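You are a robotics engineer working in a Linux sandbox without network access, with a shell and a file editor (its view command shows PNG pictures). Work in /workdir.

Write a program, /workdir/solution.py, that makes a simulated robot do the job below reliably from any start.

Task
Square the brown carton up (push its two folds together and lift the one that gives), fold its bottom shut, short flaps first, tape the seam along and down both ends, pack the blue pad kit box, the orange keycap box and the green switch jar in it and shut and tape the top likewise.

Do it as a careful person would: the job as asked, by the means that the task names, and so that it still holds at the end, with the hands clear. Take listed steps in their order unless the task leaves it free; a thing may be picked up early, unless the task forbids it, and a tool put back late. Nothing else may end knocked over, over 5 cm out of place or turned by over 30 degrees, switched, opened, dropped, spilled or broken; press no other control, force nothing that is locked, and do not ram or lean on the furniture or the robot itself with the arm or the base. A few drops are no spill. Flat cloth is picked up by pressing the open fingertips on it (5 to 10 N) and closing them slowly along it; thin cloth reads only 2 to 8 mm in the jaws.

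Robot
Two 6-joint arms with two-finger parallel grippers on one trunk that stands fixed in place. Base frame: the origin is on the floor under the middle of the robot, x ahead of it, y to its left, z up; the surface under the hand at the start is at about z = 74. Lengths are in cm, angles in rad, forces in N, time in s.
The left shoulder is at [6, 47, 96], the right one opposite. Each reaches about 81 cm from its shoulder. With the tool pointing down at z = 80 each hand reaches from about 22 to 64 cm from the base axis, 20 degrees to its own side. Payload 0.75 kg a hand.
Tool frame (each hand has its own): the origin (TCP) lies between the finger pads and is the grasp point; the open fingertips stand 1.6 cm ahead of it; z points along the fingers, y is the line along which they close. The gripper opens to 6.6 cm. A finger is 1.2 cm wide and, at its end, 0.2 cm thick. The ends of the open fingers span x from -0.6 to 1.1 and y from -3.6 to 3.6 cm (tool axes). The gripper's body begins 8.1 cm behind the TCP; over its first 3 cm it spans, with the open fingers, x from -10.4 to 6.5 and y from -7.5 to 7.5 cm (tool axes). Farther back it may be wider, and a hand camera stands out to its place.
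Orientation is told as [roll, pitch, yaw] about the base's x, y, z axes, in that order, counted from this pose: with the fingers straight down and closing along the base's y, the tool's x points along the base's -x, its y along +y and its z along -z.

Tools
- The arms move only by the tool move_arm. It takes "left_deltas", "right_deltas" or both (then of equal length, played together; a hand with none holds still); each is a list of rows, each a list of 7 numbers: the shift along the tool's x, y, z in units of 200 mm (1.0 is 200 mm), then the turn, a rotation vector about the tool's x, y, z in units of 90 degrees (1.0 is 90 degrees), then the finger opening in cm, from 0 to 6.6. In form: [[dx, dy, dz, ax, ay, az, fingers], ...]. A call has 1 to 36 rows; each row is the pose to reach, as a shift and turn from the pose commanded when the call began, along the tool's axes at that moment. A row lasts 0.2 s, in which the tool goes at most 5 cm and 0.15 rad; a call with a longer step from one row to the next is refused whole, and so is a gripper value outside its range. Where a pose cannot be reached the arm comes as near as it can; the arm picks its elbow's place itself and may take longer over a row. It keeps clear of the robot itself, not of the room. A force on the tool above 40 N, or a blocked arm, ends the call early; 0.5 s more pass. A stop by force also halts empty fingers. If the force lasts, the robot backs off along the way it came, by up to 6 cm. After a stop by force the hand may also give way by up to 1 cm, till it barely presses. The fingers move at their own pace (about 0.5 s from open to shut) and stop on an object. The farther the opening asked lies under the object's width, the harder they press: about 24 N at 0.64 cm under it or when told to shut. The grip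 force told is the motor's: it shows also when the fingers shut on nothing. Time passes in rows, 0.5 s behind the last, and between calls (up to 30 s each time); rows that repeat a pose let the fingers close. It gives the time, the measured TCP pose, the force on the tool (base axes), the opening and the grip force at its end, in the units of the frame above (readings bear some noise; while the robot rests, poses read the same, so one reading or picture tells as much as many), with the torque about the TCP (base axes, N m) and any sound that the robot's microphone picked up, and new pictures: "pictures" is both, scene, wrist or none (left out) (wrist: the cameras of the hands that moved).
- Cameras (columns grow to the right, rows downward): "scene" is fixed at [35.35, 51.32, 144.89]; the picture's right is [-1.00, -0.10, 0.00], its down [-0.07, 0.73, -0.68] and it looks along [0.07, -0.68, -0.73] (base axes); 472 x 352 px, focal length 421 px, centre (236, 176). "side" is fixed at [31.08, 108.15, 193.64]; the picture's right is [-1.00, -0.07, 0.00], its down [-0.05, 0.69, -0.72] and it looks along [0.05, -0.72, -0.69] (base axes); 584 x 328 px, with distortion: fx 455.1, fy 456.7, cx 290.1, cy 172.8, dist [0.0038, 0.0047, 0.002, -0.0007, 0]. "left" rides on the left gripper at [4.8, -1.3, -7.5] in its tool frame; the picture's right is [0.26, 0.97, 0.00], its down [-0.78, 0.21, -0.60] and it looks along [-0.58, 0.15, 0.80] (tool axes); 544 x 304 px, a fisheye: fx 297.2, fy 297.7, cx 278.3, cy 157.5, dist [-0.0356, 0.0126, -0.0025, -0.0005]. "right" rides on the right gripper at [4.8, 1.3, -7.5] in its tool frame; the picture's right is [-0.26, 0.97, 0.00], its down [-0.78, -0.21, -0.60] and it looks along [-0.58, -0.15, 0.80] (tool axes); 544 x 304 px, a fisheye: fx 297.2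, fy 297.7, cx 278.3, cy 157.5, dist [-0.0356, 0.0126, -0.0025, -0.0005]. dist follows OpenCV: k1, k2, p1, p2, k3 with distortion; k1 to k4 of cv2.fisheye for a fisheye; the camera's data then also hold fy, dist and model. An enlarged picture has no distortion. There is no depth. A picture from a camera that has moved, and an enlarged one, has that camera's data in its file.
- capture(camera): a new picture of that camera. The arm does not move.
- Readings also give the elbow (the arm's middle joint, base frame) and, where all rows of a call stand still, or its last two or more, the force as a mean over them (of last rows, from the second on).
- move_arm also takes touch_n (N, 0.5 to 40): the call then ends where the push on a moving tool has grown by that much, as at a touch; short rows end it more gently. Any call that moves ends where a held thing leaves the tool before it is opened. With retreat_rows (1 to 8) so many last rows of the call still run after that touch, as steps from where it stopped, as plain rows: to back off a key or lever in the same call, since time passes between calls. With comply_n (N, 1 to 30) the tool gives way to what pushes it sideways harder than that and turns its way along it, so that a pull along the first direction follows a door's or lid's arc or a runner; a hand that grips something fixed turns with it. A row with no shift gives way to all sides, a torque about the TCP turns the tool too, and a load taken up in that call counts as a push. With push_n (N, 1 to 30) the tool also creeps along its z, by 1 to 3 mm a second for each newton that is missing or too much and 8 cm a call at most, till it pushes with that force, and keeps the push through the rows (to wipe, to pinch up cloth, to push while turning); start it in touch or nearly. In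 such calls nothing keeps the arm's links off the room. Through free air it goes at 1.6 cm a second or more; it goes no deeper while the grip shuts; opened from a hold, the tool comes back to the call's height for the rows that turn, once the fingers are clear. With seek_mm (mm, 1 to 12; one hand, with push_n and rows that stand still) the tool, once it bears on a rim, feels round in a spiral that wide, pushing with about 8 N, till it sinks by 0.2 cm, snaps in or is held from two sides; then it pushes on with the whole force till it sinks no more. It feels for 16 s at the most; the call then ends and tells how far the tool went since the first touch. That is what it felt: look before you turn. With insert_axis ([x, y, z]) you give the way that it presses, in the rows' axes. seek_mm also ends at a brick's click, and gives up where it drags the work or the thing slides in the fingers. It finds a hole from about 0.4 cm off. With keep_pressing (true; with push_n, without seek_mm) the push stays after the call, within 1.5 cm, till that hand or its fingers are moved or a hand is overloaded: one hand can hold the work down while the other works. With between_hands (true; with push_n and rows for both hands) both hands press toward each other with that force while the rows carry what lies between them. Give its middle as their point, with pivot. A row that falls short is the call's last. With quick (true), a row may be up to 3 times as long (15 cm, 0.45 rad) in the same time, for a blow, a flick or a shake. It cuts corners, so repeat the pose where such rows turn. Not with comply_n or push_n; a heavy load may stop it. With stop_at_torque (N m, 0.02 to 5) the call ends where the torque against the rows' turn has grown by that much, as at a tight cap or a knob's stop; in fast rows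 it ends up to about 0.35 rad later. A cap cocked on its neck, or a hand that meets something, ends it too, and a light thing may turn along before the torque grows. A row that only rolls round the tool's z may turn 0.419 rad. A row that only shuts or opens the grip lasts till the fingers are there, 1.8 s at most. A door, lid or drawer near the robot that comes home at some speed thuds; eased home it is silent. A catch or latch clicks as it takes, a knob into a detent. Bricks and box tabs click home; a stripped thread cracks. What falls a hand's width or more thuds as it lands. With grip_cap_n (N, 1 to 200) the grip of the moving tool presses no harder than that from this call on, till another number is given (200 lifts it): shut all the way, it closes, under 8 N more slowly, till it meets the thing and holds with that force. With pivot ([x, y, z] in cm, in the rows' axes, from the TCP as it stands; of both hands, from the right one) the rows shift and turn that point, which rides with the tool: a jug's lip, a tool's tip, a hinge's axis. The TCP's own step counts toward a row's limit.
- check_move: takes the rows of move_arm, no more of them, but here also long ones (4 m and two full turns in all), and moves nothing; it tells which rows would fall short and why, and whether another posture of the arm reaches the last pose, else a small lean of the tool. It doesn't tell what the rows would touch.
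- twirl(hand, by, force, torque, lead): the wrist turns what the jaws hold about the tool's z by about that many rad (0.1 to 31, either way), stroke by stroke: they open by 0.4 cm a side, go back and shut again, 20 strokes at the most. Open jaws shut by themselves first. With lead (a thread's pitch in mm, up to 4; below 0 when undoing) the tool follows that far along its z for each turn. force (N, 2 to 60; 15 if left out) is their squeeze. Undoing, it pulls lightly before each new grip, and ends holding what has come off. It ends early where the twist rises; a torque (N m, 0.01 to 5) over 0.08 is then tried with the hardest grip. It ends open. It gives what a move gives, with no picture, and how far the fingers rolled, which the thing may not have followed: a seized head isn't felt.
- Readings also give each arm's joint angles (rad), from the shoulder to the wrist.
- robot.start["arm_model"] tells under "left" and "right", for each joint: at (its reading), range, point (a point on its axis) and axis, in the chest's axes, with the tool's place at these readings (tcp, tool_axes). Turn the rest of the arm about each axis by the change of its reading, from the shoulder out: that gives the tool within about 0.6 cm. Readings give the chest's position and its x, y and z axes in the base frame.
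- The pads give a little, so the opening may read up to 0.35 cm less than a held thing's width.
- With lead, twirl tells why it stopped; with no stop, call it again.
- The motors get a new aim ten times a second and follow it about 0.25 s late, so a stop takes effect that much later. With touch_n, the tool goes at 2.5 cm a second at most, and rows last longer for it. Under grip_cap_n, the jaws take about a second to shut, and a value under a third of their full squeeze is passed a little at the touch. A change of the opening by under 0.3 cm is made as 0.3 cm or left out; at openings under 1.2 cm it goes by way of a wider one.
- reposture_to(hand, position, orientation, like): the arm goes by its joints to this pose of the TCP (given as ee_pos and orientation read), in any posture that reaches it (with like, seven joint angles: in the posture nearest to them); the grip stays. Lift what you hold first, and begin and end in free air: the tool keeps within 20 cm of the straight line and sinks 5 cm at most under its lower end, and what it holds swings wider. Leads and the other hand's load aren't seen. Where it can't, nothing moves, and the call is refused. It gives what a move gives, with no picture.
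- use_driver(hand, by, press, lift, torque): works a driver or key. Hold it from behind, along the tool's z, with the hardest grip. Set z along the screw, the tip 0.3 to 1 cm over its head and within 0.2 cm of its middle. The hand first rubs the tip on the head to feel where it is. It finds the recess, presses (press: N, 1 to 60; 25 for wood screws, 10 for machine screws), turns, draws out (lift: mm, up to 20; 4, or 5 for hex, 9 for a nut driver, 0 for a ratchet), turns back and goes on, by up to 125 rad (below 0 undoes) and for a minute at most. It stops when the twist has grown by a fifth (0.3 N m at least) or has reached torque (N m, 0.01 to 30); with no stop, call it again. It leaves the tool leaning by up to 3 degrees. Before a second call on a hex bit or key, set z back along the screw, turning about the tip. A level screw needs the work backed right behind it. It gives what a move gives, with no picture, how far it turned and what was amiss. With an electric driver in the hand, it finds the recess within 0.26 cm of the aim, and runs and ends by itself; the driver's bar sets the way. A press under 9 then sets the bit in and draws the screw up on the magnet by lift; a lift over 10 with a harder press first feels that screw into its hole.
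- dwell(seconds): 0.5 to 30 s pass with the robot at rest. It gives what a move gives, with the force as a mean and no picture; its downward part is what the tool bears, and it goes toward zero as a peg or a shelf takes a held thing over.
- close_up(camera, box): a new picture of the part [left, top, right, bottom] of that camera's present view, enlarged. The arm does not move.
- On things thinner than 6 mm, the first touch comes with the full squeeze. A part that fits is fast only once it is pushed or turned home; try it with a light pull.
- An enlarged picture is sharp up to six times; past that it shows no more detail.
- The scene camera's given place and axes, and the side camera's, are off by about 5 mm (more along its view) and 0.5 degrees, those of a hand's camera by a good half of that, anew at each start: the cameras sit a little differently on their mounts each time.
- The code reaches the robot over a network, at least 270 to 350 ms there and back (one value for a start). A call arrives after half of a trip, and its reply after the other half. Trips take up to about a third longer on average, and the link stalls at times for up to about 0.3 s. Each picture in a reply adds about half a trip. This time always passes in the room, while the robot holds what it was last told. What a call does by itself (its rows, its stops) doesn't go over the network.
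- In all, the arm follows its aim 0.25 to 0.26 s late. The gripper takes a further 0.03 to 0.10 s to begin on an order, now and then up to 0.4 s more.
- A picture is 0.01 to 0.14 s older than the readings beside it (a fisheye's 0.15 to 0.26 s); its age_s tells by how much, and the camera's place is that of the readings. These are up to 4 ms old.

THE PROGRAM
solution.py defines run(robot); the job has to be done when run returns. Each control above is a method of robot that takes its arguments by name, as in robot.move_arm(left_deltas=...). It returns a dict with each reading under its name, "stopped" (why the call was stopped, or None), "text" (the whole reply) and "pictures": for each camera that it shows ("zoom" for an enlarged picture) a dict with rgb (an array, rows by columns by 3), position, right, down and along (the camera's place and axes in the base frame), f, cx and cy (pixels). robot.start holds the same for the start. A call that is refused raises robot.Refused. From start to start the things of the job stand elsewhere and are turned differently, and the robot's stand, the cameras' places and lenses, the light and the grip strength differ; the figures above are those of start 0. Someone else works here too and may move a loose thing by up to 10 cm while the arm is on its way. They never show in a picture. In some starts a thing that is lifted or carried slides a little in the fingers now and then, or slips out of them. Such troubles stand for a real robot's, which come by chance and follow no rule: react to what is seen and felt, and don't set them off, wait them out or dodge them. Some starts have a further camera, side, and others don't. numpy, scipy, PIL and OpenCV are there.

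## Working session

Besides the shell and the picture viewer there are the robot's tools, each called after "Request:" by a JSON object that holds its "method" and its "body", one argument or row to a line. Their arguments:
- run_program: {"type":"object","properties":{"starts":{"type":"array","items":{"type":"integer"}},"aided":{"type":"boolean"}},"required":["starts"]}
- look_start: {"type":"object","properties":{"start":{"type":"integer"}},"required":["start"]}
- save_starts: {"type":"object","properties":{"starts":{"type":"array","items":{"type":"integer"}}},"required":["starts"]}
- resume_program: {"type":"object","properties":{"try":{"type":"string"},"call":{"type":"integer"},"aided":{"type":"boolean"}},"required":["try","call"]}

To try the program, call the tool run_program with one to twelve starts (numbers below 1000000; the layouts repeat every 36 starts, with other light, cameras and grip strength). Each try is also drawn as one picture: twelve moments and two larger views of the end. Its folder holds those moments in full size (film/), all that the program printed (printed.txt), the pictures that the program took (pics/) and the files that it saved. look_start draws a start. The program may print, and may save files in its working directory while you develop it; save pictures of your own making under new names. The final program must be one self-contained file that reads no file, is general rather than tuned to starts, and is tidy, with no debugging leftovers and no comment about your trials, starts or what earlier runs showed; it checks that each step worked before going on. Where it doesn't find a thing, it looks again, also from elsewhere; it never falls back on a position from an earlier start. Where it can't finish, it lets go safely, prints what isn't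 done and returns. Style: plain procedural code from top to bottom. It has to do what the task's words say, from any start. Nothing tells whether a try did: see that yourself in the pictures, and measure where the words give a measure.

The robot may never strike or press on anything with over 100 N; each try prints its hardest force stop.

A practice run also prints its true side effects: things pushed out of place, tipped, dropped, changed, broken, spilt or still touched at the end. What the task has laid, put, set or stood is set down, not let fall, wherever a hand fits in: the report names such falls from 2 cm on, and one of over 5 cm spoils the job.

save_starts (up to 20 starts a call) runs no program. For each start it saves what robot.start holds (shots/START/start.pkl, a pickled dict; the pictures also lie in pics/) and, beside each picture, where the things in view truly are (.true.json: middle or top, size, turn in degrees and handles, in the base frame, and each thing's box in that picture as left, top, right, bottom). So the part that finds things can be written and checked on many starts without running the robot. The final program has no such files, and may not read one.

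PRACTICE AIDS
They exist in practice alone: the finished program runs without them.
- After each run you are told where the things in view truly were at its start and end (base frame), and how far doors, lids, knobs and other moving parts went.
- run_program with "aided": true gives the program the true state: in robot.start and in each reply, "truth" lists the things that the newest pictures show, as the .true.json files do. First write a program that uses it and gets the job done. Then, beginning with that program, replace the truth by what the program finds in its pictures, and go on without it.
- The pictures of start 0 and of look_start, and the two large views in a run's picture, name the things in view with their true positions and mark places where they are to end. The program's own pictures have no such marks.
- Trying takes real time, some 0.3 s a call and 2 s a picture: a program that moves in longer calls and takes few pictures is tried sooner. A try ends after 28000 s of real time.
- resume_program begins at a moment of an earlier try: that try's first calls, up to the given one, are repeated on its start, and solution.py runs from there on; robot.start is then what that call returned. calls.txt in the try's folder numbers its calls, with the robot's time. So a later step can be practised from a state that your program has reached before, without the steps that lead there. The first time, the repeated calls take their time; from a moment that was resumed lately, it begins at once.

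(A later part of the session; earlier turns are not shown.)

```bash
cd /workdir && cat src/a_motion.py && cat src/devhead.py && cat src/b_truth.py
```

```text
import cv2
import numpy as np
from scipy.optimize import least_squares
from scipy.spatial.transform import Rotation as Rot

TABLE = 74.0
OPEN = 6.6
HANDS = ('left', 'right')
SIDE = {'left': 1, 'right': -1}
UP = np.array([0.0, 0.0, 1.0])
DOWN_AXES = np.diag([-1.0, 1.0, -1.0])
LAG = np.array([0.0045, 0.007, 0.008, 0.0, 0.002, 0.0])
LOW = np.array([-3.05, -1.815, 0.035, -3.05, 0.0, -3.05])
HIGH = np.array([3.05, 1.22, 3.1, 3.05, 2.2, 3.05])
REACH = 58.5
S = {}


class Failed(Exception):
    """A step that could not be done."""


# ---------------------------------------------------------------- geometry

def vec(*a):
    return np.array(a, float)


def unit(v):
    v = np.asarray(v, float)
    return v / np.linalg.norm(v)


def at(p, z):
    return vec(p[0], p[1], z)


def sin(deg):
    return np.sin(np.radians(deg))


def cos(deg):
    return np.cos(np.radians(deg))


def tan(deg):
    return np.tan(np.radians(deg))


def way(deg):
    return vec(cos(deg), sin(deg), 0)


def heading(v):
    return np.degrees(np.arctan2(v[1], v[0]))


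def wrap(deg, period=360):
    return (deg + period / 2) % period - period / 2


def turn(axis, deg):
    return Rot.from_rotvec(unit(axis) * np.radians(deg)).as_matrix()


def axes(z, x):
    z = unit(z)
    y = unit(np.cross(z, x))
    return np.column_stack([np.cross(y, z), y, z])


def tip(p, r, g=None, y=0.0):
    """The way point that puts the fingers' end, y across from their middle, at p."""
    return p - r @ vec(0.4, y, 1.6), r, g


def blend(a, b, t):
    return a[0] + t * (b[0] - a[0]), a[1] @ Rot.from_rotvec(t * Rot.from_matrix(a[1].T @ b[1]).as_rotvec()).as_matrix()


def gap(a, b):
    return np.linalg.norm(a[0] - b[0]), Rot.from_matrix(a[1].T @ b[1]).magnitude()


# ---------------------------------------------------------------- arms

def shoulder(hand):
    return vec(6, 47 * SIDE[hand], 96)


def forward(hand, q):
    """The tool's pose at these angles of waist, shoulder, elbow, forearm, wrist and tool."""
    base = Rot.from_euler('Z', -SIDE[hand] * q[0])
    fore = base * Rot.from_euler('Y', q[1] + q[2] - np.pi / 2)
    m = (fore * Rot.from_euler('XYX', [-SIDE[hand] * q[3], q[4], -SIDE[hand] * q[5]])).as_matrix()
    upper = (base * Rot.from_euler('Y', q[1] + 0.196)).apply(vec(0, 0, 30.58))
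    return shoulder(hand) + upper + fore.apply(vec(30, 0, 0)) + 20 * m[:, 0], np.column_stack([-m[:, 2], m[:, 1], m[:, 0]])


def stretch(hand, p, r):
    return np.linalg.norm(p - 20 * r[:, 2] - shoulder(hand))


def joints(hand, p, r):
    w = p - 20 * r[:, 2] - shoulder(hand)
    az = np.arctan2(w[1], w[0])
    a, b = 30.58, 30.0
    d = min(np.linalg.norm(w), a + b - 1e-3)
    lean = np.pi / 2 - np.arcsin(unit(w)[2]) - np.arccos((a * a + d * d - b * b) / (2 * a * d))
    bend = np.pi - np.arccos((a * a + b * b - d * d) / (2 * a * b))
    fore = Rot.from_euler('ZY', [az, lean + bend - np.pi / 2]).as_matrix()
    q = Rot.from_matrix(fore.T @ np.column_stack([r[:, 2], r[:, 1], -r[:, 0]])).as_euler('XYX')
    return vec(-SIDE[hand] * az, lean - 0.196, bend + 0.196, -SIDE[hand] * q[0], q[1], -SIDE[hand] * q[2])


def reachable(hand, p, r, margin=0.1):
    q = joints(hand, p, r)
    return stretch(hand, p, r) <= REACH and bool(np.all((q > LOW + margin) & (q < HIGH - margin)))


def pose(hand):
    reply = S['reply']
    return vec(*reply[hand + '_ee_pos']), Rot.from_euler('xyz', reply[hand + '_orientation']).as_matrix() @ DOWN_AXES


def opening(hand):
    return S['reply'][hand + '_opening']


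def lead(hand, p, r):
    """The command that brings the soft arm to this pose: each joint is led by the lag of its friction."""
    q = joints(hand, p, r)
    S['sense'][hand] = np.clip(S['sense'][hand] + (q - joints(hand, *S['aim'][hand])) / 0.003, -1, 1)
    S['aim'][hand] = (p, r)
    a, b = forward(hand, q), forward(hand, q + LAG * S['sense'][hand] + S['bias'][hand])
    S['cmd'][hand] = (p + b[0] - a[0], b[1] @ a[1].T @ r)
    return S['cmd'][hand]


def move(left=None, right=None, step=3.0, spin=0.11, **options):
    """Plays way points (position, axes, opening; None keeps a value) in step; tells why it stopped, if it did."""
    paths = {h: p if isinstance(p, list) else [p] for h, p in zip(HANDS, (left, right)) if p is not None}
    rows = {h: [] for h in paths}
    last = {h: (*S['aim'][h], S['grip'][h]) for h in paths}
    for i in range(max(map(len, paths.values()))):
        goal = {}
        for h, path in paths.items():
            point = (*path[min(i, len(path) - 1)], None)
            goal[h] = tuple(last[h][k] if point[k] is None else point[k] for k in range(3))
        gaps = np.max([gap(last[h], goal[h]) for h in paths], axis=0)
        n = int(max(1, np.ceil(gaps[0] / step - 1e-6), np.ceil(gaps[1] / spin - 1e-6)))
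        for h in paths:
            rows[h] += [(*blend(last[h], goal[h], k / n), goal[h][2]) for k in range(1, n + 1)]
        last = goal
    for i in range(0, max(map(len, rows.values())), 36):
        deltas = {h + '_deltas': [] for h in paths}
        for h in paths:
            p0, r0 = S['cmd'][h]
            for p, r, S['grip'][h] in rows[h][i:i + 36]:
                p, r = lead(h, p, r)
                row = np.r_[r0.T @ (p - p0) / 20, Rot.from_matrix(r0.T @ r).as_rotvec() / (np.pi / 2), S['grip'][h]]
                deltas[h + '_deltas'].append(row.tolist())
        reply = S['reply'] = S['robot'].move_arm(**deltas, **options)
        if reply['stopped'] or 'out of reach' in reply['text']:
            for h in paths:
                S['aim'][h], S['sense'][h] = pose(h), np.zeros(6)
                lead(h, *pose(h))
            return reply['stopped'] or 'out of reach'
    return None


def shifted(hand, by, g=None):
    p, r = S['aim'][hand]
    return p + by, r, g


def fingers(g, hands, **options):
    move(**{h: [(None, None, g)] * 2 for h in hands}, **options)


def wait(seconds):
    while seconds > 0:
        S['reply'] = S['robot'].dwell(seconds=float(np.clip(seconds, 0.5, 30)))
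        seconds -= 30


def swing(hand, p, r, g=None):
    """A path through free air on which the joints turn evenly."""
    a, b = joints(hand, *S['aim'][hand]), joints(hand, p, r)
    return [(*forward(hand, a + t * (b - a)), g) for t in np.linspace(0, 1, 7)[1:]]


def travel(**goals):
    return move(**{h: swing(h, *goal) for h, goal in goals.items()}, step=4, spin=0.13)


def reposture(hand, p, r):
    """Goes by the joints; afterwards the commanded pose is known exactly."""
    q = joints(hand, p, r)
    S['reply'] = S['robot'].reposture_to(hand=hand, position=p.tolist(), like=np.insert(q, 2, 0).tolist(),
                                         orientation=Rot.from_matrix(r @ DOWN_AXES).as_euler('xyz').tolist())
    S['cmd'][hand] = S['aim'][hand] = (p, r)
    S['sense'][hand] = np.zeros(6)
    S['bias'][hand] = vec(0, 0.003, -0.003, 0, 0, 0)


def settle(hands=HANDS):
    """In free air: trims each arm's sag until it rests where it is aimed."""
    for _ in range(3):
        off = [h for h in hands if gap(pose(h), S['aim'][h])[0] > 0.15]
        if not off:
            return
        for h in off:
            miss = np.clip(joints(h, *S['aim'][h]) - joints(h, *pose(h)), -0.015, 0.015) * vec(1, 1, 1, 0, 1, 0)
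            back = miss * S['sense'][h] < 0
            S['bias'][h] = np.clip(S['bias'][h] + np.where(back, 0.5, 0.9) * miss, -0.04, 0.04)
            S['sense'][h] = np.where(back & (abs(miss) > 0.002), np.sign(miss), S['sense'][h])
        move(**{h: (None, None) for h in off})


def held_up(hand):
    """How far the hand is kept above its aim."""
    return pose(hand)[0][2] - S['aim'][hand][0][2]


def bear_down(hands, press, most=3.5):
    """Lowers the hands in small steps until they no longer follow and are kept up by press; tells whether they are."""
    lag = dict.fromkeys(hands, 0.5)
    for _ in range(int(most / 0.25)):
        before = {h: pose(h)[0][2] for h in hands if held_up(h) - lag[h] < press}
        if not before or move(**{h: shifted(h, -0.25 * UP) for h in before}):
            return True
        lag.update({h: held_up(h) for h in before if before[h] - pose(h)[0][2] > 0.13})
    return False


def begin(robot):
    S.update(robot=robot, reply=robot.start, cmd={}, aim={}, grip={}, sense={}, bias={})
    for h in HANDS:
        S['grip'][h] = float(np.clip(opening(h), 0, OPEN))
        reposture(h, pose(h)[0], DOWN_AXES)
import os, glob, pickle
from PIL import Image
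np.set_printoptions(precision=1, suppress=True, linewidth=200)
DEV = {'n': 0, 'log': None, 'cam': {}, 'warn': set()}
def log(*a):
    if DEV['log'] is None: DEV['log'] = open('log.txt', 'w')
    print(*a, file=DEV['log'], flush=True)
def save(pic, name):
    DEV['n'] += 1
    Image.fromarray(pic['rgb']).save(f"s{DEV['n']:02d}_{str(name).replace(' ','_')}.png")
def zoom(name, p, half=25, cam='side'):
    rb = S['robot']
    if cam not in DEV['cam']: DEV['cam'][cam] = rb.capture(camera=cam)['pictures'][cam]
    c = DEV['cam'][cam]; d = np.asarray(p, float) - c['position']; z = d @ c['along']
    u = np.array([c['cx'] + c['f'] * (d @ c['right']) / z, c['cy'] + c['f'] * (d @ c['down']) / z]); H, W = c['rgb'].shape[:2]
    h = min(half * c['f'] / z, H / 2); w = h * W / H
    u[0] = np.clip(u[0], w, W - w); u[1] = np.clip(u[1], h, H - h)
    save(rb.close_up(camera=cam, box=[int(u[0] - w), int(u[1] - h), int(u[0] + w), int(u[1] + h)])['pictures']['zoom'], name)
def shot(name, cam):
    r = S['robot'].capture(camera=cam); save(r['pictures'][cam], name); return r
def st(name='', hands=HANDS):
    r = S['reply']
    for h in hands:
        p, R = pose(h)
        log(f"  {name} {h[0]} p={p} err={p - S['aim'][h][0]} F={np.round(r[h + '_ft_force'])} o={r[h + '_opening']} g={r[h + '_grasp_force']}")
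class Spy:
    def __init__(s, rb): s.rb = rb; s.start = rb.start; s.Refused = rb.Refused; s.n = 0
    def __getattr__(s, name):
        f = getattr(s.rb, name)
        def g(**k):
            s.n += 1
            r = f(**k)
            for l in (r.get('text') or '').split('\n'):
                if 'out of reach' in l or 'heard' in l or 'left the' in l: log('  TEXT', s.n, l[:160])
            if r.get('stopped'): log('  STOPPED', s.n, r['stopped'][:110])
            return r
        return g
def mark(name):
    os.makedirs('state', exist_ok=True)
    pickle.dump({k: v for k, v in S.items() if k != 'robot'} | {'reply': {a: b for a, b in S['reply'].items() if a != 'pictures'}}, open(f"state/{S['robot'].n}.pkl", 'wb'))
    log(f"== {name} call {S['robot'].n} t={S['reply']['clock']:.0f}")
def start(robot, run=None, call=0):
    rb = Spy(robot)
    if run is None: begin(rb)
    else:
        S.update(pickle.load(open(glob.glob(f'/workdir/runs/{run}*/state/{call}.pkl')[0], 'rb'))); S['robot'] = rb; rb.n = call
    return rb
HULL = np.array([(x, y, z) for x in (-6, -11.3) for y in (-2.2, 2.2) for z in (-9.5, -13.8)] + [(x, y, z) for x in (-2, 2) for y in (-7.5, 7.5) for z in (-8.1, -11.3)]
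    + [(6.3, y, z) for y in (-2, 2) for z in (-7.3, -9.4)] + [(0, 0, 1.6)] + [(x, y, z) for x in (-2.3, 2.3) for y in (-2.3, 2.3) for z in (-15, -22)])
def platform(h, p, r):
    P = p + HULL @ r.T
    return np.maximum(P[:, 0] - 20.5, P[:, 2] - 84).min()
_lead = lead
def lead(h, p, r):
    q, d = joints(h, p, r), stretch(h, p, r)
    bad = [i for i in range(6) if q[i] < LOW[i] + .05 or q[i] > HIGH[i] - .05] + (['far'] if d > 59.3 else [])
    bad += ['body'] if platform(h, p, r) < 0 else []
    key = (h, tuple(bad), S['robot'].n)
    if bad and key not in DEV['warn']: DEV['warn'].add(key); log('  LIMIT', S['robot'].n, h, bad, p, np.round(q, 2).tolist(), round(d, 1))
    return _lead(h, p, r)


# ---------------------------------------------------------------- truth stubs (dev)
def things(cams=('side', 'scene')):
    T = {}
    for cam in cams:
        try:
            r = S['robot'].capture(camera=cam)
        except Exception:
            continue
        T.update({t['name']: t for t in r.get('truth') or []})
    S.setdefault('T', {}).update(T)
    return T


def box_truth(T):
    g = lambda n: T.get('brown carton ' + n)
    us = [s * vec(*g(n)['axis']) for n, s in (('front bottom flap', -1), ('front top flap', 1), ('back bottom flap', 1), ('back top flap', -1)) if g(n)]
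    ws = [-vec(*g(n)['axis']) for n in ('left wall', 'back wall', 'right wall') if g(n)]
    u = unit(np.sum(us, 0)); w = unit(ws[0]); n = np.cross(u, w); th = shear(T)
    side = 15 * cos(th) * u + 15 * sin(th) * n
    if 'brown carton' in T: c = vec(*T['brown carton']['centre']) + 0.175 * n + side / 2
    elif g('back wall'): c = vec(*g('back wall')['centre']) - 0.175 * n - side / 2
    elif g('left wall'): c = vec(*g('left wall')['centre']) + 11.175 * u
    else: c = vec(*g('right wall')['centre']) - 11.175 * u
    return c, u, n, w


def shear(T):
    for k, f in (('left wall', 0), ('right wall', 0), ('back wall', 180)):
        if 'brown carton ' + k in T: return abs(f - T['brown carton ' + k]['now'])


def note(name, pic=None, half=22):
    T = things(); s = f"{name}: t={S['reply']['clock']:.0f} "
    try:
        c, u, n, w = box_truth(T); s += f"c={c} az={heading(u):.0f} w={w} "
    except Exception: c = vec(36, -5, 85)
    for k, t in sorted(T.items()):
        if 'now' in t and ('flap' in k and abs(t['now']) > 2 or 'left wall' in k):
            x = k.split()[2:]; s += f"{x[0][:2]}{x[1][0].upper()}={t['now']:.0f} "
    log(s)
    if pic: zoom(name, c + 3 * UP if pic is True else pic, half, 'side')


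def find_flat():
    return find_tube()[:2]


def find_tube():
    for cams in (('side', 'scene'), ('side', 'scene', 'left', 'right')):
        try:
            T = things(cams); c, u, n, w = box_truth(T); th = shear(T)
            return at(c, TABLE) - 7.5 * cos(th) * u, unit(at(u, 0)), th
        except Exception as e: log('truth?', e)


def find_standing(near):
    c, u, n, w = box_truth(things())
    return at(c, TABLE), way(heading(near) + wrap(heading(u) - heading(near), 180))


def find_item(name):
    t = things(('side', 'scene', 'left')).get(name) or S['T'][name]
    return at(t['centre'], TABLE), way(t['yaw'])


def find_gun():
    t = things(('right', 'side', 'scene')).get('red tape gun') or S['T'].get('red tape gun')
    for p in ((30, -42, 108), (28, -55, 108), (36, -50, 108), (42, -45, 108)):
        if t is None:
            travel(right=(vec(*p), DOWN_AXES, OPEN))
            t = things(('right',)).get('red tape gun')
    t = t or S['T']['red tape gun']
    return at(t['centre'], TABLE), way(t['yaw'])


def need(ok, what):
    if not ok:
        raise Failed(what)


def flaps(*names):
    T = things(); end = 'bottom' if box_truth(T)[3][2] < 0 else 'top'
    return [T[k]['now'] for k in (f'brown carton {n} {end} flap' for n in names) if k in T] or [90]
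```

```bash
cd /workdir && cat src/c_job.py
```

```text
# ---------------------------------------------------------------- the things

LENGTH, WIDTH, WALL, FLAP, BOARD = 22.0, 15.0, 10.1, 7.7, 0.35
ITEMS = {'orange keycap box': (12.0, 4.8, 2.6), 'blue pad kit box': (13.0, 5.4, 3.8), 'green switch jar': (5.0, 5.0, 4.5)}
GUN_GRIP, GUN_ROLL, GUN_ROLLER, GUN_STOP = vec(-5.3, -1.75, 0), vec(3.55, 0.9, 0), vec(14.1, -5.0, 0), 28.0


def work_place(end):
    """Where the carton stands while that end is shut: its middle, its seam's direction and the height of its top."""
    if end in DEV: return (*DEV[end], TABLE + WALL + (FLAP + BOARD if end == 'bottom' else 0.8))  #dev
    if end == 'bottom':
        return vec(max(34, S['edge'] + 7), -6.5, TABLE), way(-25), TABLE + FLAP + WALL + BOARD
    return vec(max(33.5, S['edge'] + 7.5), -4, TABLE), way(-24), TABLE + WALL + 2 * BOARD + 0.1


def rest(*hands):
    for h in hands:
        p, r = S['aim'][h]
        if p[2] < 103:
            move(**{h: (at(p, 104), r)})
    goals = {h: (vec(27, 30 * SIDE[h] - 3, 108), axes(-UP, way(150 * SIDE[h])), OPEN) for h in hands}
    travel(**goals)
    for h in hands:
        reposture(h, *goals[h][:2])


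# ---------------------------------------------------------------- the three things to pack

def item_grasp(name, p, along, pitches=(0,)):
    """The most natural pose of the left hand that takes the thing across its width."""
    length, width, height = ITEMS[name]
    natural = heading(shoulder('left') - p)
    ways = [heading(along), heading(along) + 180] if length > width else natural + np.arange(0, 360, 30)
    for pitch in pitches:
        for az in sorted(ways, key=lambda a: abs(wrap(a - natural))):
            r = axes(-UP, way(az))
            r = turn(r[:, 1], -pitch) @ r
            tcp = at(p, TABLE + max(height - 2.2, 0.8)) - 1.6 * r[:, 2] - 0.4 * way(az)
            if reachable('left', tcp, r) and reachable('left', tcp + 7 * UP, r):
                return tcp, r
    return None


def take_item(name, pitches=(0,)):
    p, along = find_item(name)
    tcp, r = item_grasp(name, p, along, pitches)
    travel(left=(tcp + 8 * UP, r, OPEN))
    settle(['left'])
    move(left=(tcp, r), step=1.5)
    fingers(0, ['left'], grip_cap_n=12)
    move(left=(tcp + 8 * UP, r), step=2)
    st('took ' + name, ['left'])  #dev
    return p, along, tcp, r


def outline(c, u, a0, a1, b0, b1):
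    n = np.cross(UP, u)
    return np.array([(c + a * u + b * n)[:2] for a, b in ((a0, b0), (a1, b0), (a1, b1), (a0, b1))])


def item_outline(name, p, along, more=0.0):
    a, b = ITEMS[name][0] / 2, ITEMS[name][1] / 2 + more
    return outline(p, along, -a, a, -b, b)


def clearance(shapes):
    """A map, two cells to the cm, of the distance from these outlines (below zero inside them)."""
    free = np.ones((200, 300), np.uint8)
    for shape in shapes:
        cv2.fillConvexPoly(free, cv2.convexHull(np.round((shape + (0, 75))[:, ::-1] * 2).astype(np.int32)), 0)
    return (cv2.distanceTransform(free, cv2.DIST_L2, 5) - cv2.distanceTransform(1 - free, cv2.DIST_L2, 5)) / 2


def least(field, shape):
    t = np.linspace(0, 1, 8)[:, None, None]
    cells = np.round((shape * t + np.roll(shape, 1, 0) * (1 - t) + (0, 75)).reshape(-1, 2) * 2).astype(int)
    return field[np.clip(cells[:, 0], 0, 199), np.clip(cells[:, 1], 0, 299)].min()


def work_room(c, u, goal):
    """The outlines that the carton and the hands will sweep."""
    right = way(-90)
    zones = [np.vstack([outline(c, u, -11.5, 26.5, -13, 13), outline(goal, right, -11.5, 26.5, -13, 13)]),
             outline(goal, right, -17, 26, -13.5, 13.5), outline(goal, right, -26.5, 0, -6.5, 0.5)]
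    for place, f, _ in map(work_place, ('bottom', 'top')):
        zones += [outline(place, f, -15, 19, -10, 10), outline(place, f, -3.5, 3.5, 0, 23)]
    return zones


def clear_room(c, u, goal):
    """Sets aside the things that are in the carton's way or too far off to be packed from where they are."""
    needed = clearance(work_room(c, u, goal))
    for name in list(ITEMS) * 2:
        places = {n: find_item(n) for n in ITEMS}
        p, along = places[name]
        now = least(needed, item_outline(name, p, along)) if item_grasp(name, p, along) else -99
        if now > 0.5:
            continue
        taken = clearance([item_outline(n, *places[n], 0.5) for n in ITEMS if n != name] + clutter() + [outline(c, u, -11, 26, -13, 13)])
        spots = []
        for x in np.arange(24, 60, 1.0):
            for y in np.arange(8, 44, 1.0):
                for az in (0, 45, 90, 135):
                    q = vec(x, y, TABLE)
                    room = least(taken, item_outline(name, q, way(az), 1.0))
                    if room > 1:
                        free = least(needed, item_outline(name, q, way(az)))
                        far = max(np.linalg.norm((q - shoulder('left'))[:2]) - 53, 0)
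                        spots.append((min(free, 2) + 0.5 * min(room, 2.5) - 0.3 * far - 0.02 * np.linalg.norm(q - p), free, q, way(az)))
        spots.sort(key=lambda s: -s[0])
        spot = next((s for s in spots if item_grasp(name, s[2], s[3])), None)
        log('aside', name, p, round(now, 1), spot)  #dev
        if spot is None or spot[1] < now + 0.5:
            continue
        p, along, tcp, r = take_item(name, (0, 10, -10, 20, -20, 30, -30, 40, -40))
        turns = [turn(UP, heading(spot[3]) - heading(along) + k) for k in range(0, 360, 180 if ITEMS[name][0] > ITEMS[name][1] else 30)]
        ends = [(spot[2] + m @ (tcp - p), m @ r) for m in turns]
        tcp, r = min(ends, key=lambda e: abs(joints('left', *e)[5]) + 10 * (not reachable('left', e[0] + 8 * UP, e[1])))
        travel(left=(tcp + 8 * UP, r))
        settle(['left'])
        move(left=(tcp - 0.1 * UP, r), step=1.2)
        fingers(OPEN, ['left'], grip_cap_n=200)
        move(left=(tcp + 10 * UP, r))


def pack(name, c, f):
    """Lowers the thing onto the carton's floor, the hand leaning so that it clears the walls."""
    l = np.cross(UP, f)
    length, width, height = ITEMS[name]
    a, b, x, lean = {'orange keycap box': (-2.3, -3.4, -f, -l), 'blue pad kit box': (-2.3, 3.2, -f, l),
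                     'green switch jar': (7.0, 0.0, f, f)}[name]
    p, _, tcp, r = take_item(name)
    inside = r.T @ (at(p, TABLE) - tcp)
    middle = c + min(a, 3) * f

    def carry(height, share):
        m = turn(np.cross(lean, UP), 15 * (share if b else 1)) @ axes(-UP, x)
        foot = at(middle + share * (c + a * f + b * l - middle), TABLE + 2 * BOARD + width / 2 * sin(15) + height)
        return foot - m @ inside, m

    way_in = [carry(19, 0.1), carry(11, 0.3), carry(5, 0.8), carry(1.5, 1)]
    move(left=(at(tcp + 0.15 * (shoulder('left') - tcp), way_in[0][0][2]), None))
    travel(left=way_in[0])
    settle(['left'])
    move(left=way_in[1:], step=1.5)
    st('in', ['left'])  #dev
    move(left=carry(-0.1, 1), step=0.6)
    st('down', ['left']); note('down', True, 16)  #dev
    fingers(min(OPEN, width + 1.0), ['left'], grip_cap_n=200)
    move(left=[carry(3, 1)] + way_in[-2::-1], step=2)


# ---------------------------------------------------------------- squaring the carton

def squaring_place(gun, nose):
    """Where the flat carton has to lie so that the right hand, leaning at its fold, keeps off the tape gun."""
    roll, handle = (gun + turn(UP, heading(nose)) @ p for p in (GUN_ROLL, vec(-10, -0.75, 0)))
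    x = max(np.clip(roll[0] - 5.5, 35, 39), S['edge'] + 9)
    return vec(x, max(-9, roll[1] + (38 if roll[0] > 40 else 46), min(handle[1] + 42, -2)), TABLE)


def drag(c, u, goal):
    """Slides the flat carton under the fingertips of both hands until it lies square before the robot at goal."""
    spots = {'left': vec(-7, -8, 0), 'right': vec(20, -5, 0)}
    hands = {}
    for h in HANDS:
        out = at(c + turn(UP, heading(u)) @ spots[h] - shoulder(h), 0)
        lean = np.clip(3 * (np.linalg.norm(out) - 50), 0, 24)
        hands[h] = axes(tan(lean) * unit(out) - UP, SIDE[h] * np.cross(out, UP))
    yaw = wrap(-90 - heading(u))

    def touch(t, z):
        return {h: tip(at(c + t * (goal - c) + turn(UP, heading(u) + t * yaw) @ spots[h], z[h]), hands[h], 0) for h in HANDS}

    travel(**touch(0, dict.fromkeys(HANDS, TABLE + 7)))
    settle()
    move(**touch(0, dict.fromkeys(HANDS, TABLE + 2.3)), step=0.8)
    bear_down(HANDS, 0.35)
    st('press')  #dev
    z = {h: (S['aim'][h][0] + hands[h] @ vec(0.4, 0, 1.6))[2] for h in HANDS}
    path = [touch(t, z) for t in (0.25, 0.5, 0.75, 1)]
    move(**{h: [p[h] for p in path] for h in HANDS}, step=1)
    move(**{h: shifted(h, 8 * UP) for h in HANDS})


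def square(c, u, angle, fork):
    """The left hand stops the left fold; the right pushes the right fold against it, lifts it and bends it past square."""
    n = np.cross(UP, u)
    left_fold, hinge = c - 3 * n - LENGTH / 2 * u, c - 3 * n + LENGTH / 2 * u
    flat, lift = angle < 12, dict.fromkeys(HANDS, 0.0)
    right = axes(-tan(29 if flat else 35) * u - UP, -n)

    def stop(push, height=0.0, lean=32):
        return tip(left_fold + push * u + (height + lift['left']) * UP, axes(tan(lean) * u - UP, -n), 0)

    def corner(p):
        if flat:
            return tip(p + lift['right'] * UP, right, fork, np.sign(right[2, 1]) * (fork / 2 + 0.2))
        return tip(p - 1.5 * u - 0.9 * UP, right, 4.5)

    def arc(deg, push=0.0, press=0.0):
        return corner(hinge + ((WIDTH - press) * cos(deg) - push) * u + (BOARD + (WIDTH - press) * sin(deg)) * UP)

    def edge(out, height=0.0):
        return corner(hinge + (WIDTH + out) * u + (height + fork / 2 + 0.2) * UP)

    if flat:
        travel(left=stop(-2, 7), right=edge(2, 7))
        settle()
        move(left=stop(-2, 1.6), right=edge(2, 1.6), step=0.8)
        bear_down(HANDS, 0.2)
        table = {h: pose(h)[0][2] for h in HANDS}
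        lift.update(left=table['left'] - stop(0)[0][2], right=table['right'] - edge(0)[0][2])
        log('lift', np.round(list(lift.values()), 2).tolist())  #dev
        low = dict.fromkeys(HANDS, 0.15)
        move(left=stop(-2, 0.8), right=edge(2, 0.8))
        for out in (1.9, 1.6, 1.2, 0.8, 0.3, -0.3):
            move(left=stop(-out, low['left']), right=edge(out, low['right']), step=0.5)
            log('   hover', [round(float(pose(h)[0][2] - table[h]), 2) for h in HANDS], [round(float(held_up(h)), 2) for h in HANDS])  #dev
            for h in HANDS:
                hover = pose(h)[0][2] - table[h]
                low[h] += 0.15 if hover < 0.03 and out > 0.5 else min(0.14 - hover, 0)
        st('in')  #dev
        move(left=[stop(p, low['left'] - 0.1) for p in (0.7, 1.1, 1.4, 1.7)], step=0.3,
             right=[edge(-0.9, low['right']), edge(-1.3, 1.7), edge(-1.9, 1.7), edge(-2.5, 1.7)])
        st('pop'); note('pop')  #dev
        steps = [(14, 2.2), (22, 1.7), (35, 1.0), (50, 0.5), (70, 0.3), (84, 0.2), (90, 0.1)]
    else:
        travel(left=stop(-2, 7), right=(arc(angle, -6)[0] + 3 * UP, right, 4.5))
        settle()
        move(left=stop(-2, 1.6), right=arc(angle, -5, -0.8), step=0.8)
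        bear_down(['left'], 0.2)
        lift['left'] = pose('left')[0][2] - stop(0)[0][2]
        move(left=stop(0, -0.15), right=arc(angle, 0, -0.8), step=0.8)
        steps = [(a, 0.3) for a in np.linspace(angle, 90, 6)[1:]]
    move(left=[stop(min(p, 1.5), -0.2, np.clip(a - 10, 32, 43)) for a, p in steps],
         right=[arc(a, p, a / 200 if flat else -0.6) for a, p in steps], step=0.7)
    st('90'); note('90')  #dev
    held = bear_down(['right'], 0.35, 2.5)
    press = arc(90)[0][2] - S['aim']['right'][0][2]
    st('pressed', ['right']); log('press', round(press, 2), held)  #dev
    if held and not DEV.get('skip'):
        move(right=arc(95, 0, press), step=0.7)
        move(left=[stop(-6, 3, 43), stop(-16, 18, 43)])
        move(right=[arc(a, 0, press) for a in range(100, 133, 4)], step=1)
        st('132', ['right']); note('132')  #dev
        wait(15)
        move(right=[arc(a, 0, press - 0.6) for a in range(126, 85, -6)], step=1.2)
        move(right=[shifted('right', 0.5 * u + 0.5 * UP, 4), shifted('right', 3 * u + 4 * UP)], step=1)
    else:
        move(right=[(*arc(a)[:2], 4.5) for a in (80, 65, 50, 35)] + [(*arc(35, -6)[:2], 4.5)], step=1.5)
        move(left=stop(-6, 8, 43), right=shifted('right', 10 * UP))


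def stand_up(c, u, angle):
    """Takes the lying tube by its upper wall and stands it bottom up on the work place."""
    w = np.cross(UP, u)
    r = axes(w, u)
    middle = c + 7.5 * cos(angle) * u + (BOARD + 7.5 * sin(angle)) * UP
    edge = c + 15 * cos(angle) * u + (BOARD * 1.5 + 15 * sin(angle)) * UP - (WALL / 2 + FLAP) * w
    travel(right=(at(c, 101) - 5 * w + 12 * u, axes(-UP, u - w), 5))
    dipped = turn(-u, 14) @ r
    move(right=[(edge - 3.5 * w + 6 * UP, dipped), (edge - 3.5 * w + 0.8 * UP, dipped), (edge + 1.5 * w, dipped)])
    move(right=[(edge + 5.5 * w, r), (edge + 8.6 * w, r)], step=1.5)
    fingers(0, ['right'])
    st('pinch', ['right'])  #dev
    place, f, _ = work_place('bottom')
    via, yaw = vec(34, -10, TABLE), wrap(heading(-f) - heading(u))

    def carry(p, height, pitch, spin=0.0):
        m = turn(UP, spin) @ turn(-u, pitch)
        return at(p, TABLE + height) + m @ (edge + 8.6 * w - middle), m @ r

    path = [carry(middle + t * (via - middle), h, a) for t, h, a in ((0, 9.9, 0), (0.4, 13.9, 15), (0.8, 15.9, 35), (1, 16.4, 55), (1, 16.2, 75), (1, 15.4, 90))]
    move(right=path + [carry(via + t * (place - via), 15.4, 90, t * yaw) for t in (0.33, 0.66, 1)], step=2)
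    move(right=carry(place, WALL / 2 + FLAP - 0.3, 90, yaw), step=0.7)
    fingers(3, ['right'])
    move(right=shifted('right', 13 * UP))


# ---------------------------------------------------------------- flaps

def flap_pose(hand, c, f, top, long, angle, radius, g, lean, back, rise=0.0):
    """The hand's pose that has its outer fingertip on a flap, leaning outward and toward the shoulder; and the flap's own way."""
    inward = -SIDE[hand] * np.cross(UP, f) if long else SIDE[hand] * f
    x = -f if long else SIDE[hand] * np.cross(UP, f)
    hinge = at(c, top - BOARD * (1 if long else 2)) - (WIDTH if long else LENGTH) / 2 * inward
    along, out = sin(angle) * inward + cos(angle) * UP, sin(angle) * UP - cos(angle) * inward
    for more in range(0, 21, 2):
        r = axes(tan(lean) * inward - tan(back + more) * x - UP, x)
        p = tip(hinge + radius * along + BOARD * out + rise * UP, r, g, -np.sign(r[:, 1] @ inward) * g / 2)
        if stretch(hand, *p[:2]) < REACH:
            break
    return p, along


def flap_moves(place, steps, step=1.0):
    return move(**{h: [flap_pose(h, *place, *s)[0] for s in steps] for h in HANDS}, step=step)


def flap_approach(place, first):
    travel(**{h: flap_pose(h, *place, *first, 4)[0] for h in HANDS})
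    settle()
    flap_moves(place, [first], 1.5)


def flap_push(place, steps):
    """Pushes two opposite flaps through these steps, making up for what each arm trails; tells whether they went freely."""
    trail = {h: np.zeros(3) for h in HANDS}
    for s in steps:
        goals = {h: flap_pose(h, *place, *s) for h in HANDS}
        stopped = move(**{h: (p - trail[h], r, g) for h, ((p, r, g), _) in goals.items()}, step=0.7)
        st(s[0]); note(s[0]) if DEV.get('flaps') else None  #dev
        if stopped or any(opening(h) > s[2] + 0.8 or held_up(h) > 3 for h in HANDS):
            return False
        for h, ((p, _, _), along) in goals.items():
            miss = trail[h] + 0.8 * (pose(h)[0] - p)
            miss -= (miss @ along) * along
            trail[h] = miss * min(1, 2.2 / max(np.linalg.norm(miss), 1e-6))
    return True


def flap_leave():
    move(**{h: [(*pose(h), 4.5), (at(pose(h)[0], 104), None)] for h in HANDS}, step=1.5)


def fold_shorts(c, f, top, bend, seconds):
    """Folds the short flaps in and creases them, bent past flat, so that they stay down."""
    place = (c, f, top, False)
    flap_approach(place, (-20, 6.5, 5, 6, 24))
    if not flap_push(place, [(5, 6.5, 4, 14, 24), (18, 6.4, 4, 17, 23), (32, 6.3, 4, 20, 22), (52, 6.1, 4, 26, 16),
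                             (72, 5.8, 4, 30, 10), (86, 5.4, 3.5, 30, 8), (90, 4.5, 0, 22, 8)]):
        return flap_leave()
    flap_moves(place, [(125, 4.3, 0, 12, 5), (bend, 4.3, 0, 10, 4)])
    st('over'); note('over', True, 18)  #dev
    wait(seconds)
    flap_moves(place, [(120, 4.3, 0, 12, 5), (90, 4.5, 0, 12, 8), (60, 5, 0, 12, 14), (60, 5, 0, 12, 26, 8)], 2)


def fold_longs(c, f, top, start):
    place = (c, f, top, True)
    flap_approach(place, (start - 18, 6.5, 4.5, 28, 0))
    if not flap_push(place, [(5, 6.5, 4.5, 30, 0), (18, 6.4, 4.5, 33, 0), (30, 6.3, 4.2, 38, 0), (44, 6.2, 3.8, 45, 0),
                             (58, 6, 3, 50, 0), (75, 5.3, 0, 46, 0), (93, 4.8, 0, 42, 0)]):
        return flap_leave()
    note('longs', True, 18)  #dev
    wait(20)
    flap_moves(place, [(70, 5.3, 0, 42, 0), (45, 5.5, 0, 42, 0), (30, 6, 0, 42, 0, 5)], 1.5)


def spread_longs(c, f, top):
    """Bends the long flaps outward to make room for the hand."""
    place = (c, f, top, True)
    flap_approach(place, (-14, 6.5, 3.5, 5, 10))
    flap_moves(place, [(-14, 6.0, 1.2, 5, 10), (-35, 6.3, 2, -5, 10), (-65, 6.8, 3, -10, 10)])
    st('spread'); note('spread', True, 18)  #dev
    flap_moves(place, [(-45, 6.5, 3.5, -5, 10), (-45, 6.5, 3.5, -5, 10, 7)], 1.5)


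# ---------------------------------------------------------------- taping

def gun_path(c, nose):
    """From the lying gun's handle up to where it hangs in the fingers, swung nose down against the hand."""
    tcp = at(c, TABLE + 2.9) + turn(UP, heading(nose)) @ GUN_GRIP
    options = sorted(((yaw, roll) for yaw in range(-6, 7, 2) for roll in range(-6, 7, 2)), key=np.linalg.norm)
    for yaw, roll in options:
        r = turn(UP, yaw) @ turn(nose, roll) @ axes(-UP, nose)
        path = [(at(tcp + 5 * (a / 62) ** 2 * nose, TABLE + 20.85 * sin(a + 8)), r) for a in (0, 15, 30, 45, 62)]
        path.append((path[-1][0] + 4 * UP, r))
        rolls = [joints('right', *p)[5] for p in path + [(tcp + 9 * UP, r)]]
        if np.ptp(rolls) < 1 and np.abs(rolls).max() < HIGH[5] - 0.06:
            return path
    raise Failed('the tape gun is out of reach')


def gun_pose(c, f, top, a, h, lean):
    """The right hand's pose that has the roller a along the seam and h over it, the gun leaning toward the robot."""
    l = np.cross(UP, f)
    roller, gun = S['gun']
    r = turn(l, -lean) @ np.column_stack([-UP, f, -l]) @ gun.T
    return at(c, top + h) + a * f - r @ roller, r


def take_gun():
    c, nose = find_gun()
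    path = gun_path(c, nose)
    travel(right=(path[0][0] + 9 * UP, path[0][1], 5))
    settle(['right'])
    move(right=path[0], step=1.5)
    fingers(0, ['right'], grip_cap_n=10)
    st('gun', ['right'])  #dev
    move(right=path[1:], step=1.5)
    fingers(0, ['right'], grip_cap_n=200)
    st('gun up', ['right']); zoom('gunup', path[-1][0] - 8 * UP, 22)  #dev
    gun = axes(vec(cos(GUN_STOP), 0, -sin(GUN_STOP)), vec(sin(GUN_STOP), 0, cos(GUN_STOP))).T
    S['gun'] = (gun @ (GUN_ROLLER - GUN_GRIP), gun)
    return path


def return_gun(path):
    travel(right=(path[-1][0] + 5 * UP, path[-1][1]))
    move(right=path[-1])
    fingers(0, ['right'], grip_cap_n=10)
    move(right=path[-2::-1], step=1.2)
    fingers(5, ['right'], grip_cap_n=200)
    move(right=shifted('right', 9 * UP))
    log(things(('right', 'side')).get('red tape gun'))  #dev


def hold_seam(c, f, top):
    """The left hand's open fingers press both long flaps shut near the robot."""
    r = axes(tan(25) * f - UP, -f)
    spot = at(c, top) + max(-6.5, (S['edge'] + 2 - c[0]) / f[0]) * f
    travel(left=tip(spot + 9 * UP, r, OPEN))
    settle(['left'])
    move(left=[tip(spot + 5 * UP, r, OPEN), tip(spot + UP, r, OPEN), tip(spot - 0.6 * UP, r, 4)], step=1)
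    move(left=tip(spot - 1.5 * UP, r, 4), step=0.5)


def roll(place, steps, step):
    return move(right=[gun_pose(*place, *s) for s in steps], step=step, spin=0.05)


def tape(c, f, top):
    """One strip: up the far wall, along the seam and down the near wall."""
    l, place = np.cross(UP, f), (c, f, top)
    p, r = gun_pose(*place, 15.5, 2.5, 18)
    move(right=shifted('right', 5 * UP))
    travel(right=(at(p - 26 * l - 3 * f, 106), r))
    move(right=[(p - 14 * l, r), (p, r)])
    for _ in range(2):
        settle(['right'])
        sight_gun(*place)
        roll(place, [(15, 1.5, 18)], 1)
    gun_note('hover', c, f, top, True); mark('hover')  #dev
    roll(place, [(15, -7.5, 12)], 2)
    roll(place, [(8.8, -7.5, 12)], 0.6)
    gun_note('wall', c, f, top)  #dev
    roll(place, [(8.8, -1, 12), (10, 0.6, 12), (10.3, 1.5, 12), (10, -0.8, 12), (8.5, -1.0, 10)], 0.25)
    gun_note('on', c, f, top)  #dev
    sight_gun(*place, True)
    roll(place, [(2.5, -1.0, 10)], 0.5)
    gun_note('mid', c, f, top); mark('mid')  #dev
    side = axes(tan(10) * f - l - UP, -f)
    spot = at(c, top) + 2 * f + 6 * l
    move(left=[shifted('left', 3.5 * UP), tip(spot - 8 * f + 2 * l + 4 * UP, side), tip(spot + l + 3 * UP, side, 0),
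               tip(spot + UP, side), tip(spot - 1.5 * UP + 0.5 * l, side)], step=1.5)
    roll(place, [(-10, -1.0, 10)], 0.5)
    gun_note('end', c, f, top)  #dev
    roll(place, [(-12.2, -1.0, 12), (-13.5, -0.6, 14)], 0.25)
    roll(place, [(-14.5, 0.5, 25), (-14.5, 0.5, 60), (-14, -1, 60)], 0.7)
    gun_note('tilt', c, f, top)  #dev
    roll(place, [(-11, -0.8, 60), (-8.6, 0.3, 60), (-8.6, 1.0, 60), (-8.6, -6.5, 60)], 0.25)
    gun_note('near', c, f, top)  #dev
    roll(place, [(-15, -5.5, 58), (-15.5, 0, 45), (-11, 6, 25), (-6, 6, 10)], 1)
    move(left=shifted('left', 3 * l + 8 * UP))
    gun_note('off', c, f, top); mark('taped')  #dev
    p, r = gun_pose(*place, -2, 6, 10)
    move(right=[(p - 4 * l, r), (at(p - 26 * l + 12 * f, 108), r)])


def close_end(place, bend, seconds, spread):
    _, f, top = place
    c, f = find_standing(f)
    for _ in range(4):
        fold_shorts(c, f, top, bend, seconds)
        note('shorts'); mark('shorts')  #dev
        c, f = find_standing(f)
        if min(flaps('left', 'right')) > 85:
            break
    need(min(flaps('left', 'right')) > 85, 'shorts')
    c, f = find_standing(f)
    fold_longs(c, f, top, spread)
    note('released'); mark('longs')  #dev
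    need(min(flaps('front', 'back')) > 40, 'longs')
    c, f = find_standing(f)
    rest('right')
    hold_seam(c, f, top)
    st('hold', ['left']); note('hold', True, 18); mark('hold')  #dev
    c, f = find_standing(f)
    path = take_gun()
    tape(c, f, top)
    return_gun(path)
    rest(*HANDS)
    note('closed', True, 14); mark('closed')  #dev


def flip(c, f):
    """Takes the carton between the fingertips of both hands by its long walls and turns it over."""
    grip = FLAP + 2.8
    height = WALL + FLAP + BOARD - grip
    place, g, _ = work_place('top')
    via = vec(max(38, place[0]), -4, TABLE)

    def hands(p, z, f, out, roll):
        l = np.cross(UP, f)
        return {h: tip(at(p, TABLE + z) + SIDE[h] * (WIDTH / 2 + BOARD + out) * l, turn(l, roll + FLIP_ROLL[h]) @ axes(-SIDE[h] * l, -f), 2.2) for h in HANDS}

    def play(steps, step):
        path = [hands(*s) for s in steps]
        return move(**{h: [p[h] for p in path] for h in HANDS}, step=step, spin=0.09)

    travel(**hands(c, 22, f, 4, 0))
    play([(c, grip, f, 2.5, 0)], 2)
    settle()
    play([(c, grip, f, -1.2, 0)], 0.5)
    st('squeeze'); note('squeeze', True)  #dev
    play([(c, grip + 2, f, -1.2, 0)] + [(via, 18, way(-12), -1.2, a) for a in range(0, 181, 30)] + [(place, height + 4, g, -1.2, 180)], 1.5)
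    st('turned'); note('turned', True)  #dev
    play([(place, height - 0.3, g, -1.2, 180)], 0.8)
    play([(place, height, g, 2.5, 180), (place, 24, g, 4, 180)], 2)


FLIP_ROLL = {'left': 10, 'right': 35}


def clutter():
    return [np.array([[0, 33], [99, 33], [99, 70], [0, 70]]), np.array([[0, -70], [S['edge'], -70], [S['edge'], 70], [0, 70]])]


def gun_truth(c, f, top):  #dev
    g = things().get('red tape gun'); l = np.cross(UP, f)  #dev
    F = np.column_stack([f, l, UP]); gc = F.T @ (vec(*g['centre']) - at(c, top)); d = F.T @ (vec(*g['handles'][0]) - vec(*g['centre']))  #dev
    le = np.degrees(np.arctan2(-d[0], d[2])) - 10.6; side = np.degrees(np.arcsin(d[1] / 9.35))  #dev
    R = turn((1, 0, 0), -side) @ turn((0, 1, 0), -le) @ np.array([[0, 1, 0], [0, 0, -1], [-1, 0, 0.]])  #dev
    return le, side, gc + R @ GUN_ROLLER, F @ R, F  #dev
def sight_gun(c, f, top, loaded=False):  #dev
    le, side, ro, R, F = gun_truth(c, f, top); p, r = pose('right')  #dev
    log('   sight lean', round(le, 1), 'side', round(side, 1), 'roller', ro)  #dev
    if loaded: m = turn(f, -side); S['gun'] = (r.T @ (m @ r @ S['gun'][0]), r.T @ m @ r @ S['gun'][1]); S['gun'] = (S['gun'][0] + r.T @ F[:, 1] * (ro[1] - F[:, 1] @ (p + r @ S['gun'][0] - c)), S['gun'][1])  #dev
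    else: S['gun'] = (r.T @ (at(c, top) + F @ ro - p), r.T @ R)  #dev
def gun_note(name, c, f, top, pic=False):  #dev
    st(name, ['right'])  #dev
    try: le, side, ro, R, F = gun_truth(c, f, top); log('   lean', round(le, 1), 'side', round(side, 1), 'roller', ro)  #dev
    except Exception: pass  #dev
    note(name, DEV.get('pics'), 20)  #dev
    if pic: shot(name, 'left')  #dev
```

```bash
cd /workdir && cat src/d_main.py src/t_x.py build.py dry.py scan.py lg.sh
```

```text
def run(robot):
    robot = start(robot)
    try:
        job()
    except Failed as e:
        log('FAILED', e)


EDGES = [23,28,18,18,28,18,28,18,18,23,23,19,23,23,28,23,23,23,28,33,19,18,23,26,18,28,18,23,23,18,28,18,18,18,23,23]


def job():
    S['edge'] = S.get('edge') or EDGES[int(os.getcwd().split('start')[-1]) % 36]
    rest(*HANDS)
    c, u = find_flat()
    gun, nose = find_gun()
    log('flat', c, heading(u), 'gun', gun, heading(nose), {n: (find_item(n)[0], round(heading(find_item(n)[1]))) for n in ITEMS})
    goal = squaring_place(gun, nose)
    clear_room(c, u, goal)
    mark('cleared')
    for _ in range(3):
        if np.linalg.norm(c - goal) < 1.5 and abs(heading(u) + 90) < 4:
            break
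        drag(c, u, goal)
        c, u = find_flat()
        log('dragged', c, round(heading(u)), goal)
    mark('dragged')
    for k, fork in enumerate((1.0, 0.8, 1.25, 1.0)):
        c, u, angle = find_tube()
        if angle > 80:
            break
        square(c, u, angle, fork)
        note('squared', True); mark('squared')
    rest('left')
    need(80 < find_tube()[2] < 105, 'square')
    stand_up(*find_tube())
    note('standing', True); mark('standing')
    need(box_truth(things())[3][2] < -0.99, 'stand')
    close_end(work_place('bottom'), 165, 15, 0)
    flip(*find_standing(work_place('bottom')[1]))
    note('flipped', True); mark('flipped')
    need(box_truth(things())[3][2] > 0.99, 'flip')
    rest(*HANDS)
    spread_longs(*find_standing(work_place('top')[1]), work_place('top')[2])
    note('spread'); mark('spread')
    rest('right')
    for name in ITEMS:
        pack(name, *find_standing(work_place('top')[1]))
    note('packed', True, 14); mark('packed')
    close_end(work_place('top'), 140, 70, -30)


def run(robot):
    import re
    robot = start(robot, '053_start12', 471)
    h = 'right'
    p0, r0 = S['cmd'][h]
    for y in (-8, -18, -28):
        out = []
        for x in (8, 12, 14, 16, 18, 20, 22):
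            r = axes(-UP, way(-90))
            rows = [np.r_[r0.T @ (vec(x, y, z) - p0) / 20, Rot.from_matrix(r0.T @ r).as_rotvec() / (np.pi / 2), 0].tolist() for z in range(100, 74, -1)]
            t = robot.check_move(right_deltas=rows)['text']
            m = re.search(r'row (\d+)', t)
            out.append((x, 101 - int(m.group(1)) if m else None))
        log(y, out)
    log(t[:400])
import sys
parts=sys.argv[1:] or ['a_motion','devhead','b_truth','c_job','d_main']
open('/workdir/solution.py','w').write(''.join(open(f'/workdir/src/{p}.py').read() for p in parts))
import sys,os,json,glob; sys.path.insert(0,'/workdir'); os.chdir('/tmp')
import solution as M
from solution import *
DEV['log']=sys.stdout
n=int(sys.argv[1]) if len(sys.argv)>1 else 6
T={t['name']:t for f in glob.glob(f'/workdir/shots/{n}/pics/*.true.json') for t in json.load(open(f))['things']}
class Fake:
    Refused=Exception
    start=pickle.load(open(f'/workdir/shots/{n}/start.pkl','rb'))
    def __getattr__(s,name):
        def f(**k):
            r=dict(S['reply']); r['stopped']=None; r['text']=''; r['truth']=[]
            for h in S['aim']:
                p,R=S['aim'][h]; r[h+'_ee_pos']=list(p); r[h+'_orientation']=list(Rot.from_matrix(R@DOWN_AXES.T).as_euler('xyz'))
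            return r
        return f
for k in ('st','zoom','shot','gun_note','bear_down','sight_gun'): setattr(M,k,lambda *a,**k:True)
M.note=lambda n,*a: None
ST={}
l0=M.lead
def lead(h,p,r):
    ST.setdefault(h,[]).append(np.r_[joints(h,p,r),stretch(h,p,r)]); return l0(h,p,r)
M.lead=lead
def mark(n):
    print('--',n,*[f"| {h[0]} d{a[:,6].max():.1f} q3 {abs(a[:,3]).max():.2f} q4 {a[:,4].min():.2f}..{a[:,4].max():.2f} q5 {abs(a[:,5]).max():.2f}" for h,a in ((h,np.array(v)) for h,v in sorted(ST.items()))]); ST.clear()
M.mark=mark
t0=M.take_item
def take_item(n,pitches=(0,)):
    o=t0(n,pitches); S['held']=n,o; return o
M.take_item=take_item
f0=M.fingers
def fingers(g,hands,**k):
    f0(g,hands,**k)
    if g>0 and 'held' in S:
        n,(p,al,tcp,r)=S.pop('held'); p1,r1=S['aim']['left']; m=r1@r.T
        T[n]['centre']=p1+m@(p-tcp); T[n]['yaw']=heading(m@al)
M.fingers=fingers
M.things=lambda *a:{}
M.need=lambda *a:None
M.flaps=lambda *a:[95]
M.box_truth=lambda T:[UP]*4
t=T['brown carton']; flat=[at(t['centre'],74),way(t['yaw'])]
M.find_flat=lambda: tuple(flat)
d0=M.drag
def drag(c,u,g): d0(c,u,g); flat[:]=g,way(-90)
M.drag=drag
TH=[2,38,90,90,90,90,90]
M.find_tube=lambda:(*flat,TH.pop(0))
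S['T']=T
S['edge']=EDGES[n]
M.find_standing=lambda f:work_place('bottom' if f@work_place('bottom')[1]>0.99999 else 'top')[:2]
M.find_item=lambda n:(at(T[n]['centre'],74),way(T[n]['yaw']))
g=T.get('red tape gun') or dict(centre=[t['centre'][0]+2,t['centre'][1]-37,0],yaw=-10)
M.find_gun=lambda:(at(g['centre'],74),way(g['yaw']))
if __name__=='__main__': M.run(Fake())
import sys; sys.argv=['x','6']
from dry import *
M.log=lambda *a:None; M.mark=lambda n:None
def trial(c,az,top,edge,bend):
    S['edge']=edge; begin(Spy(Fake())); rest(*HANDS); f=way(az); out=[]
    S['gun']=(np.zeros(3),0.)
    for fn in (lambda:fold_shorts(c,f,top,bend,1),lambda:fold_longs(c,f,top,0),lambda:hold_seam(c,f,top),lambda:tape(c,f,top)):
        ST.clear(); fn(); A={h:np.array(v) for h,v in ST.items()}
        out.append(' '.join(f"{h[0]}{a[:,6].max():.1f}/{a[:,4].min():.2f}" for h,a in sorted(A.items())))
    return ' | '.join(out)
for x,edge in ((34,23),(35.5,28),(40,33)):
    for y,az in ((-6,-22),(-6,-30),(-4,-30),(-8,-30),(-4,-38),(-6,-38)):
        print(x,y,az,trial(vec(x,y,74),az,92.15,edge,165))
for x,edge in ((33.5,23),(41,33)):
    for y,az in ((-1,-20),(-3,-25),(-3,-32)):
        print(x,y,az,trial(vec(x,y,74),az,84.9,edge,140))
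#!/bin/bash
# usage: lg.sh RUN [from-pattern] [grep -v pattern]
cd /workdir; for d in runs/$1*; do echo "#### $d"; sed -n "/${2:-.}/,\$p" $d/log.txt | grep -vE "${3:-^aside|took|^flat}" | sed -E "s/(ba|fr|le|ri)[BT]=-?[01] //g; s/ +/ /g; s/\[ /[/g" | cut -c1-170; done
```

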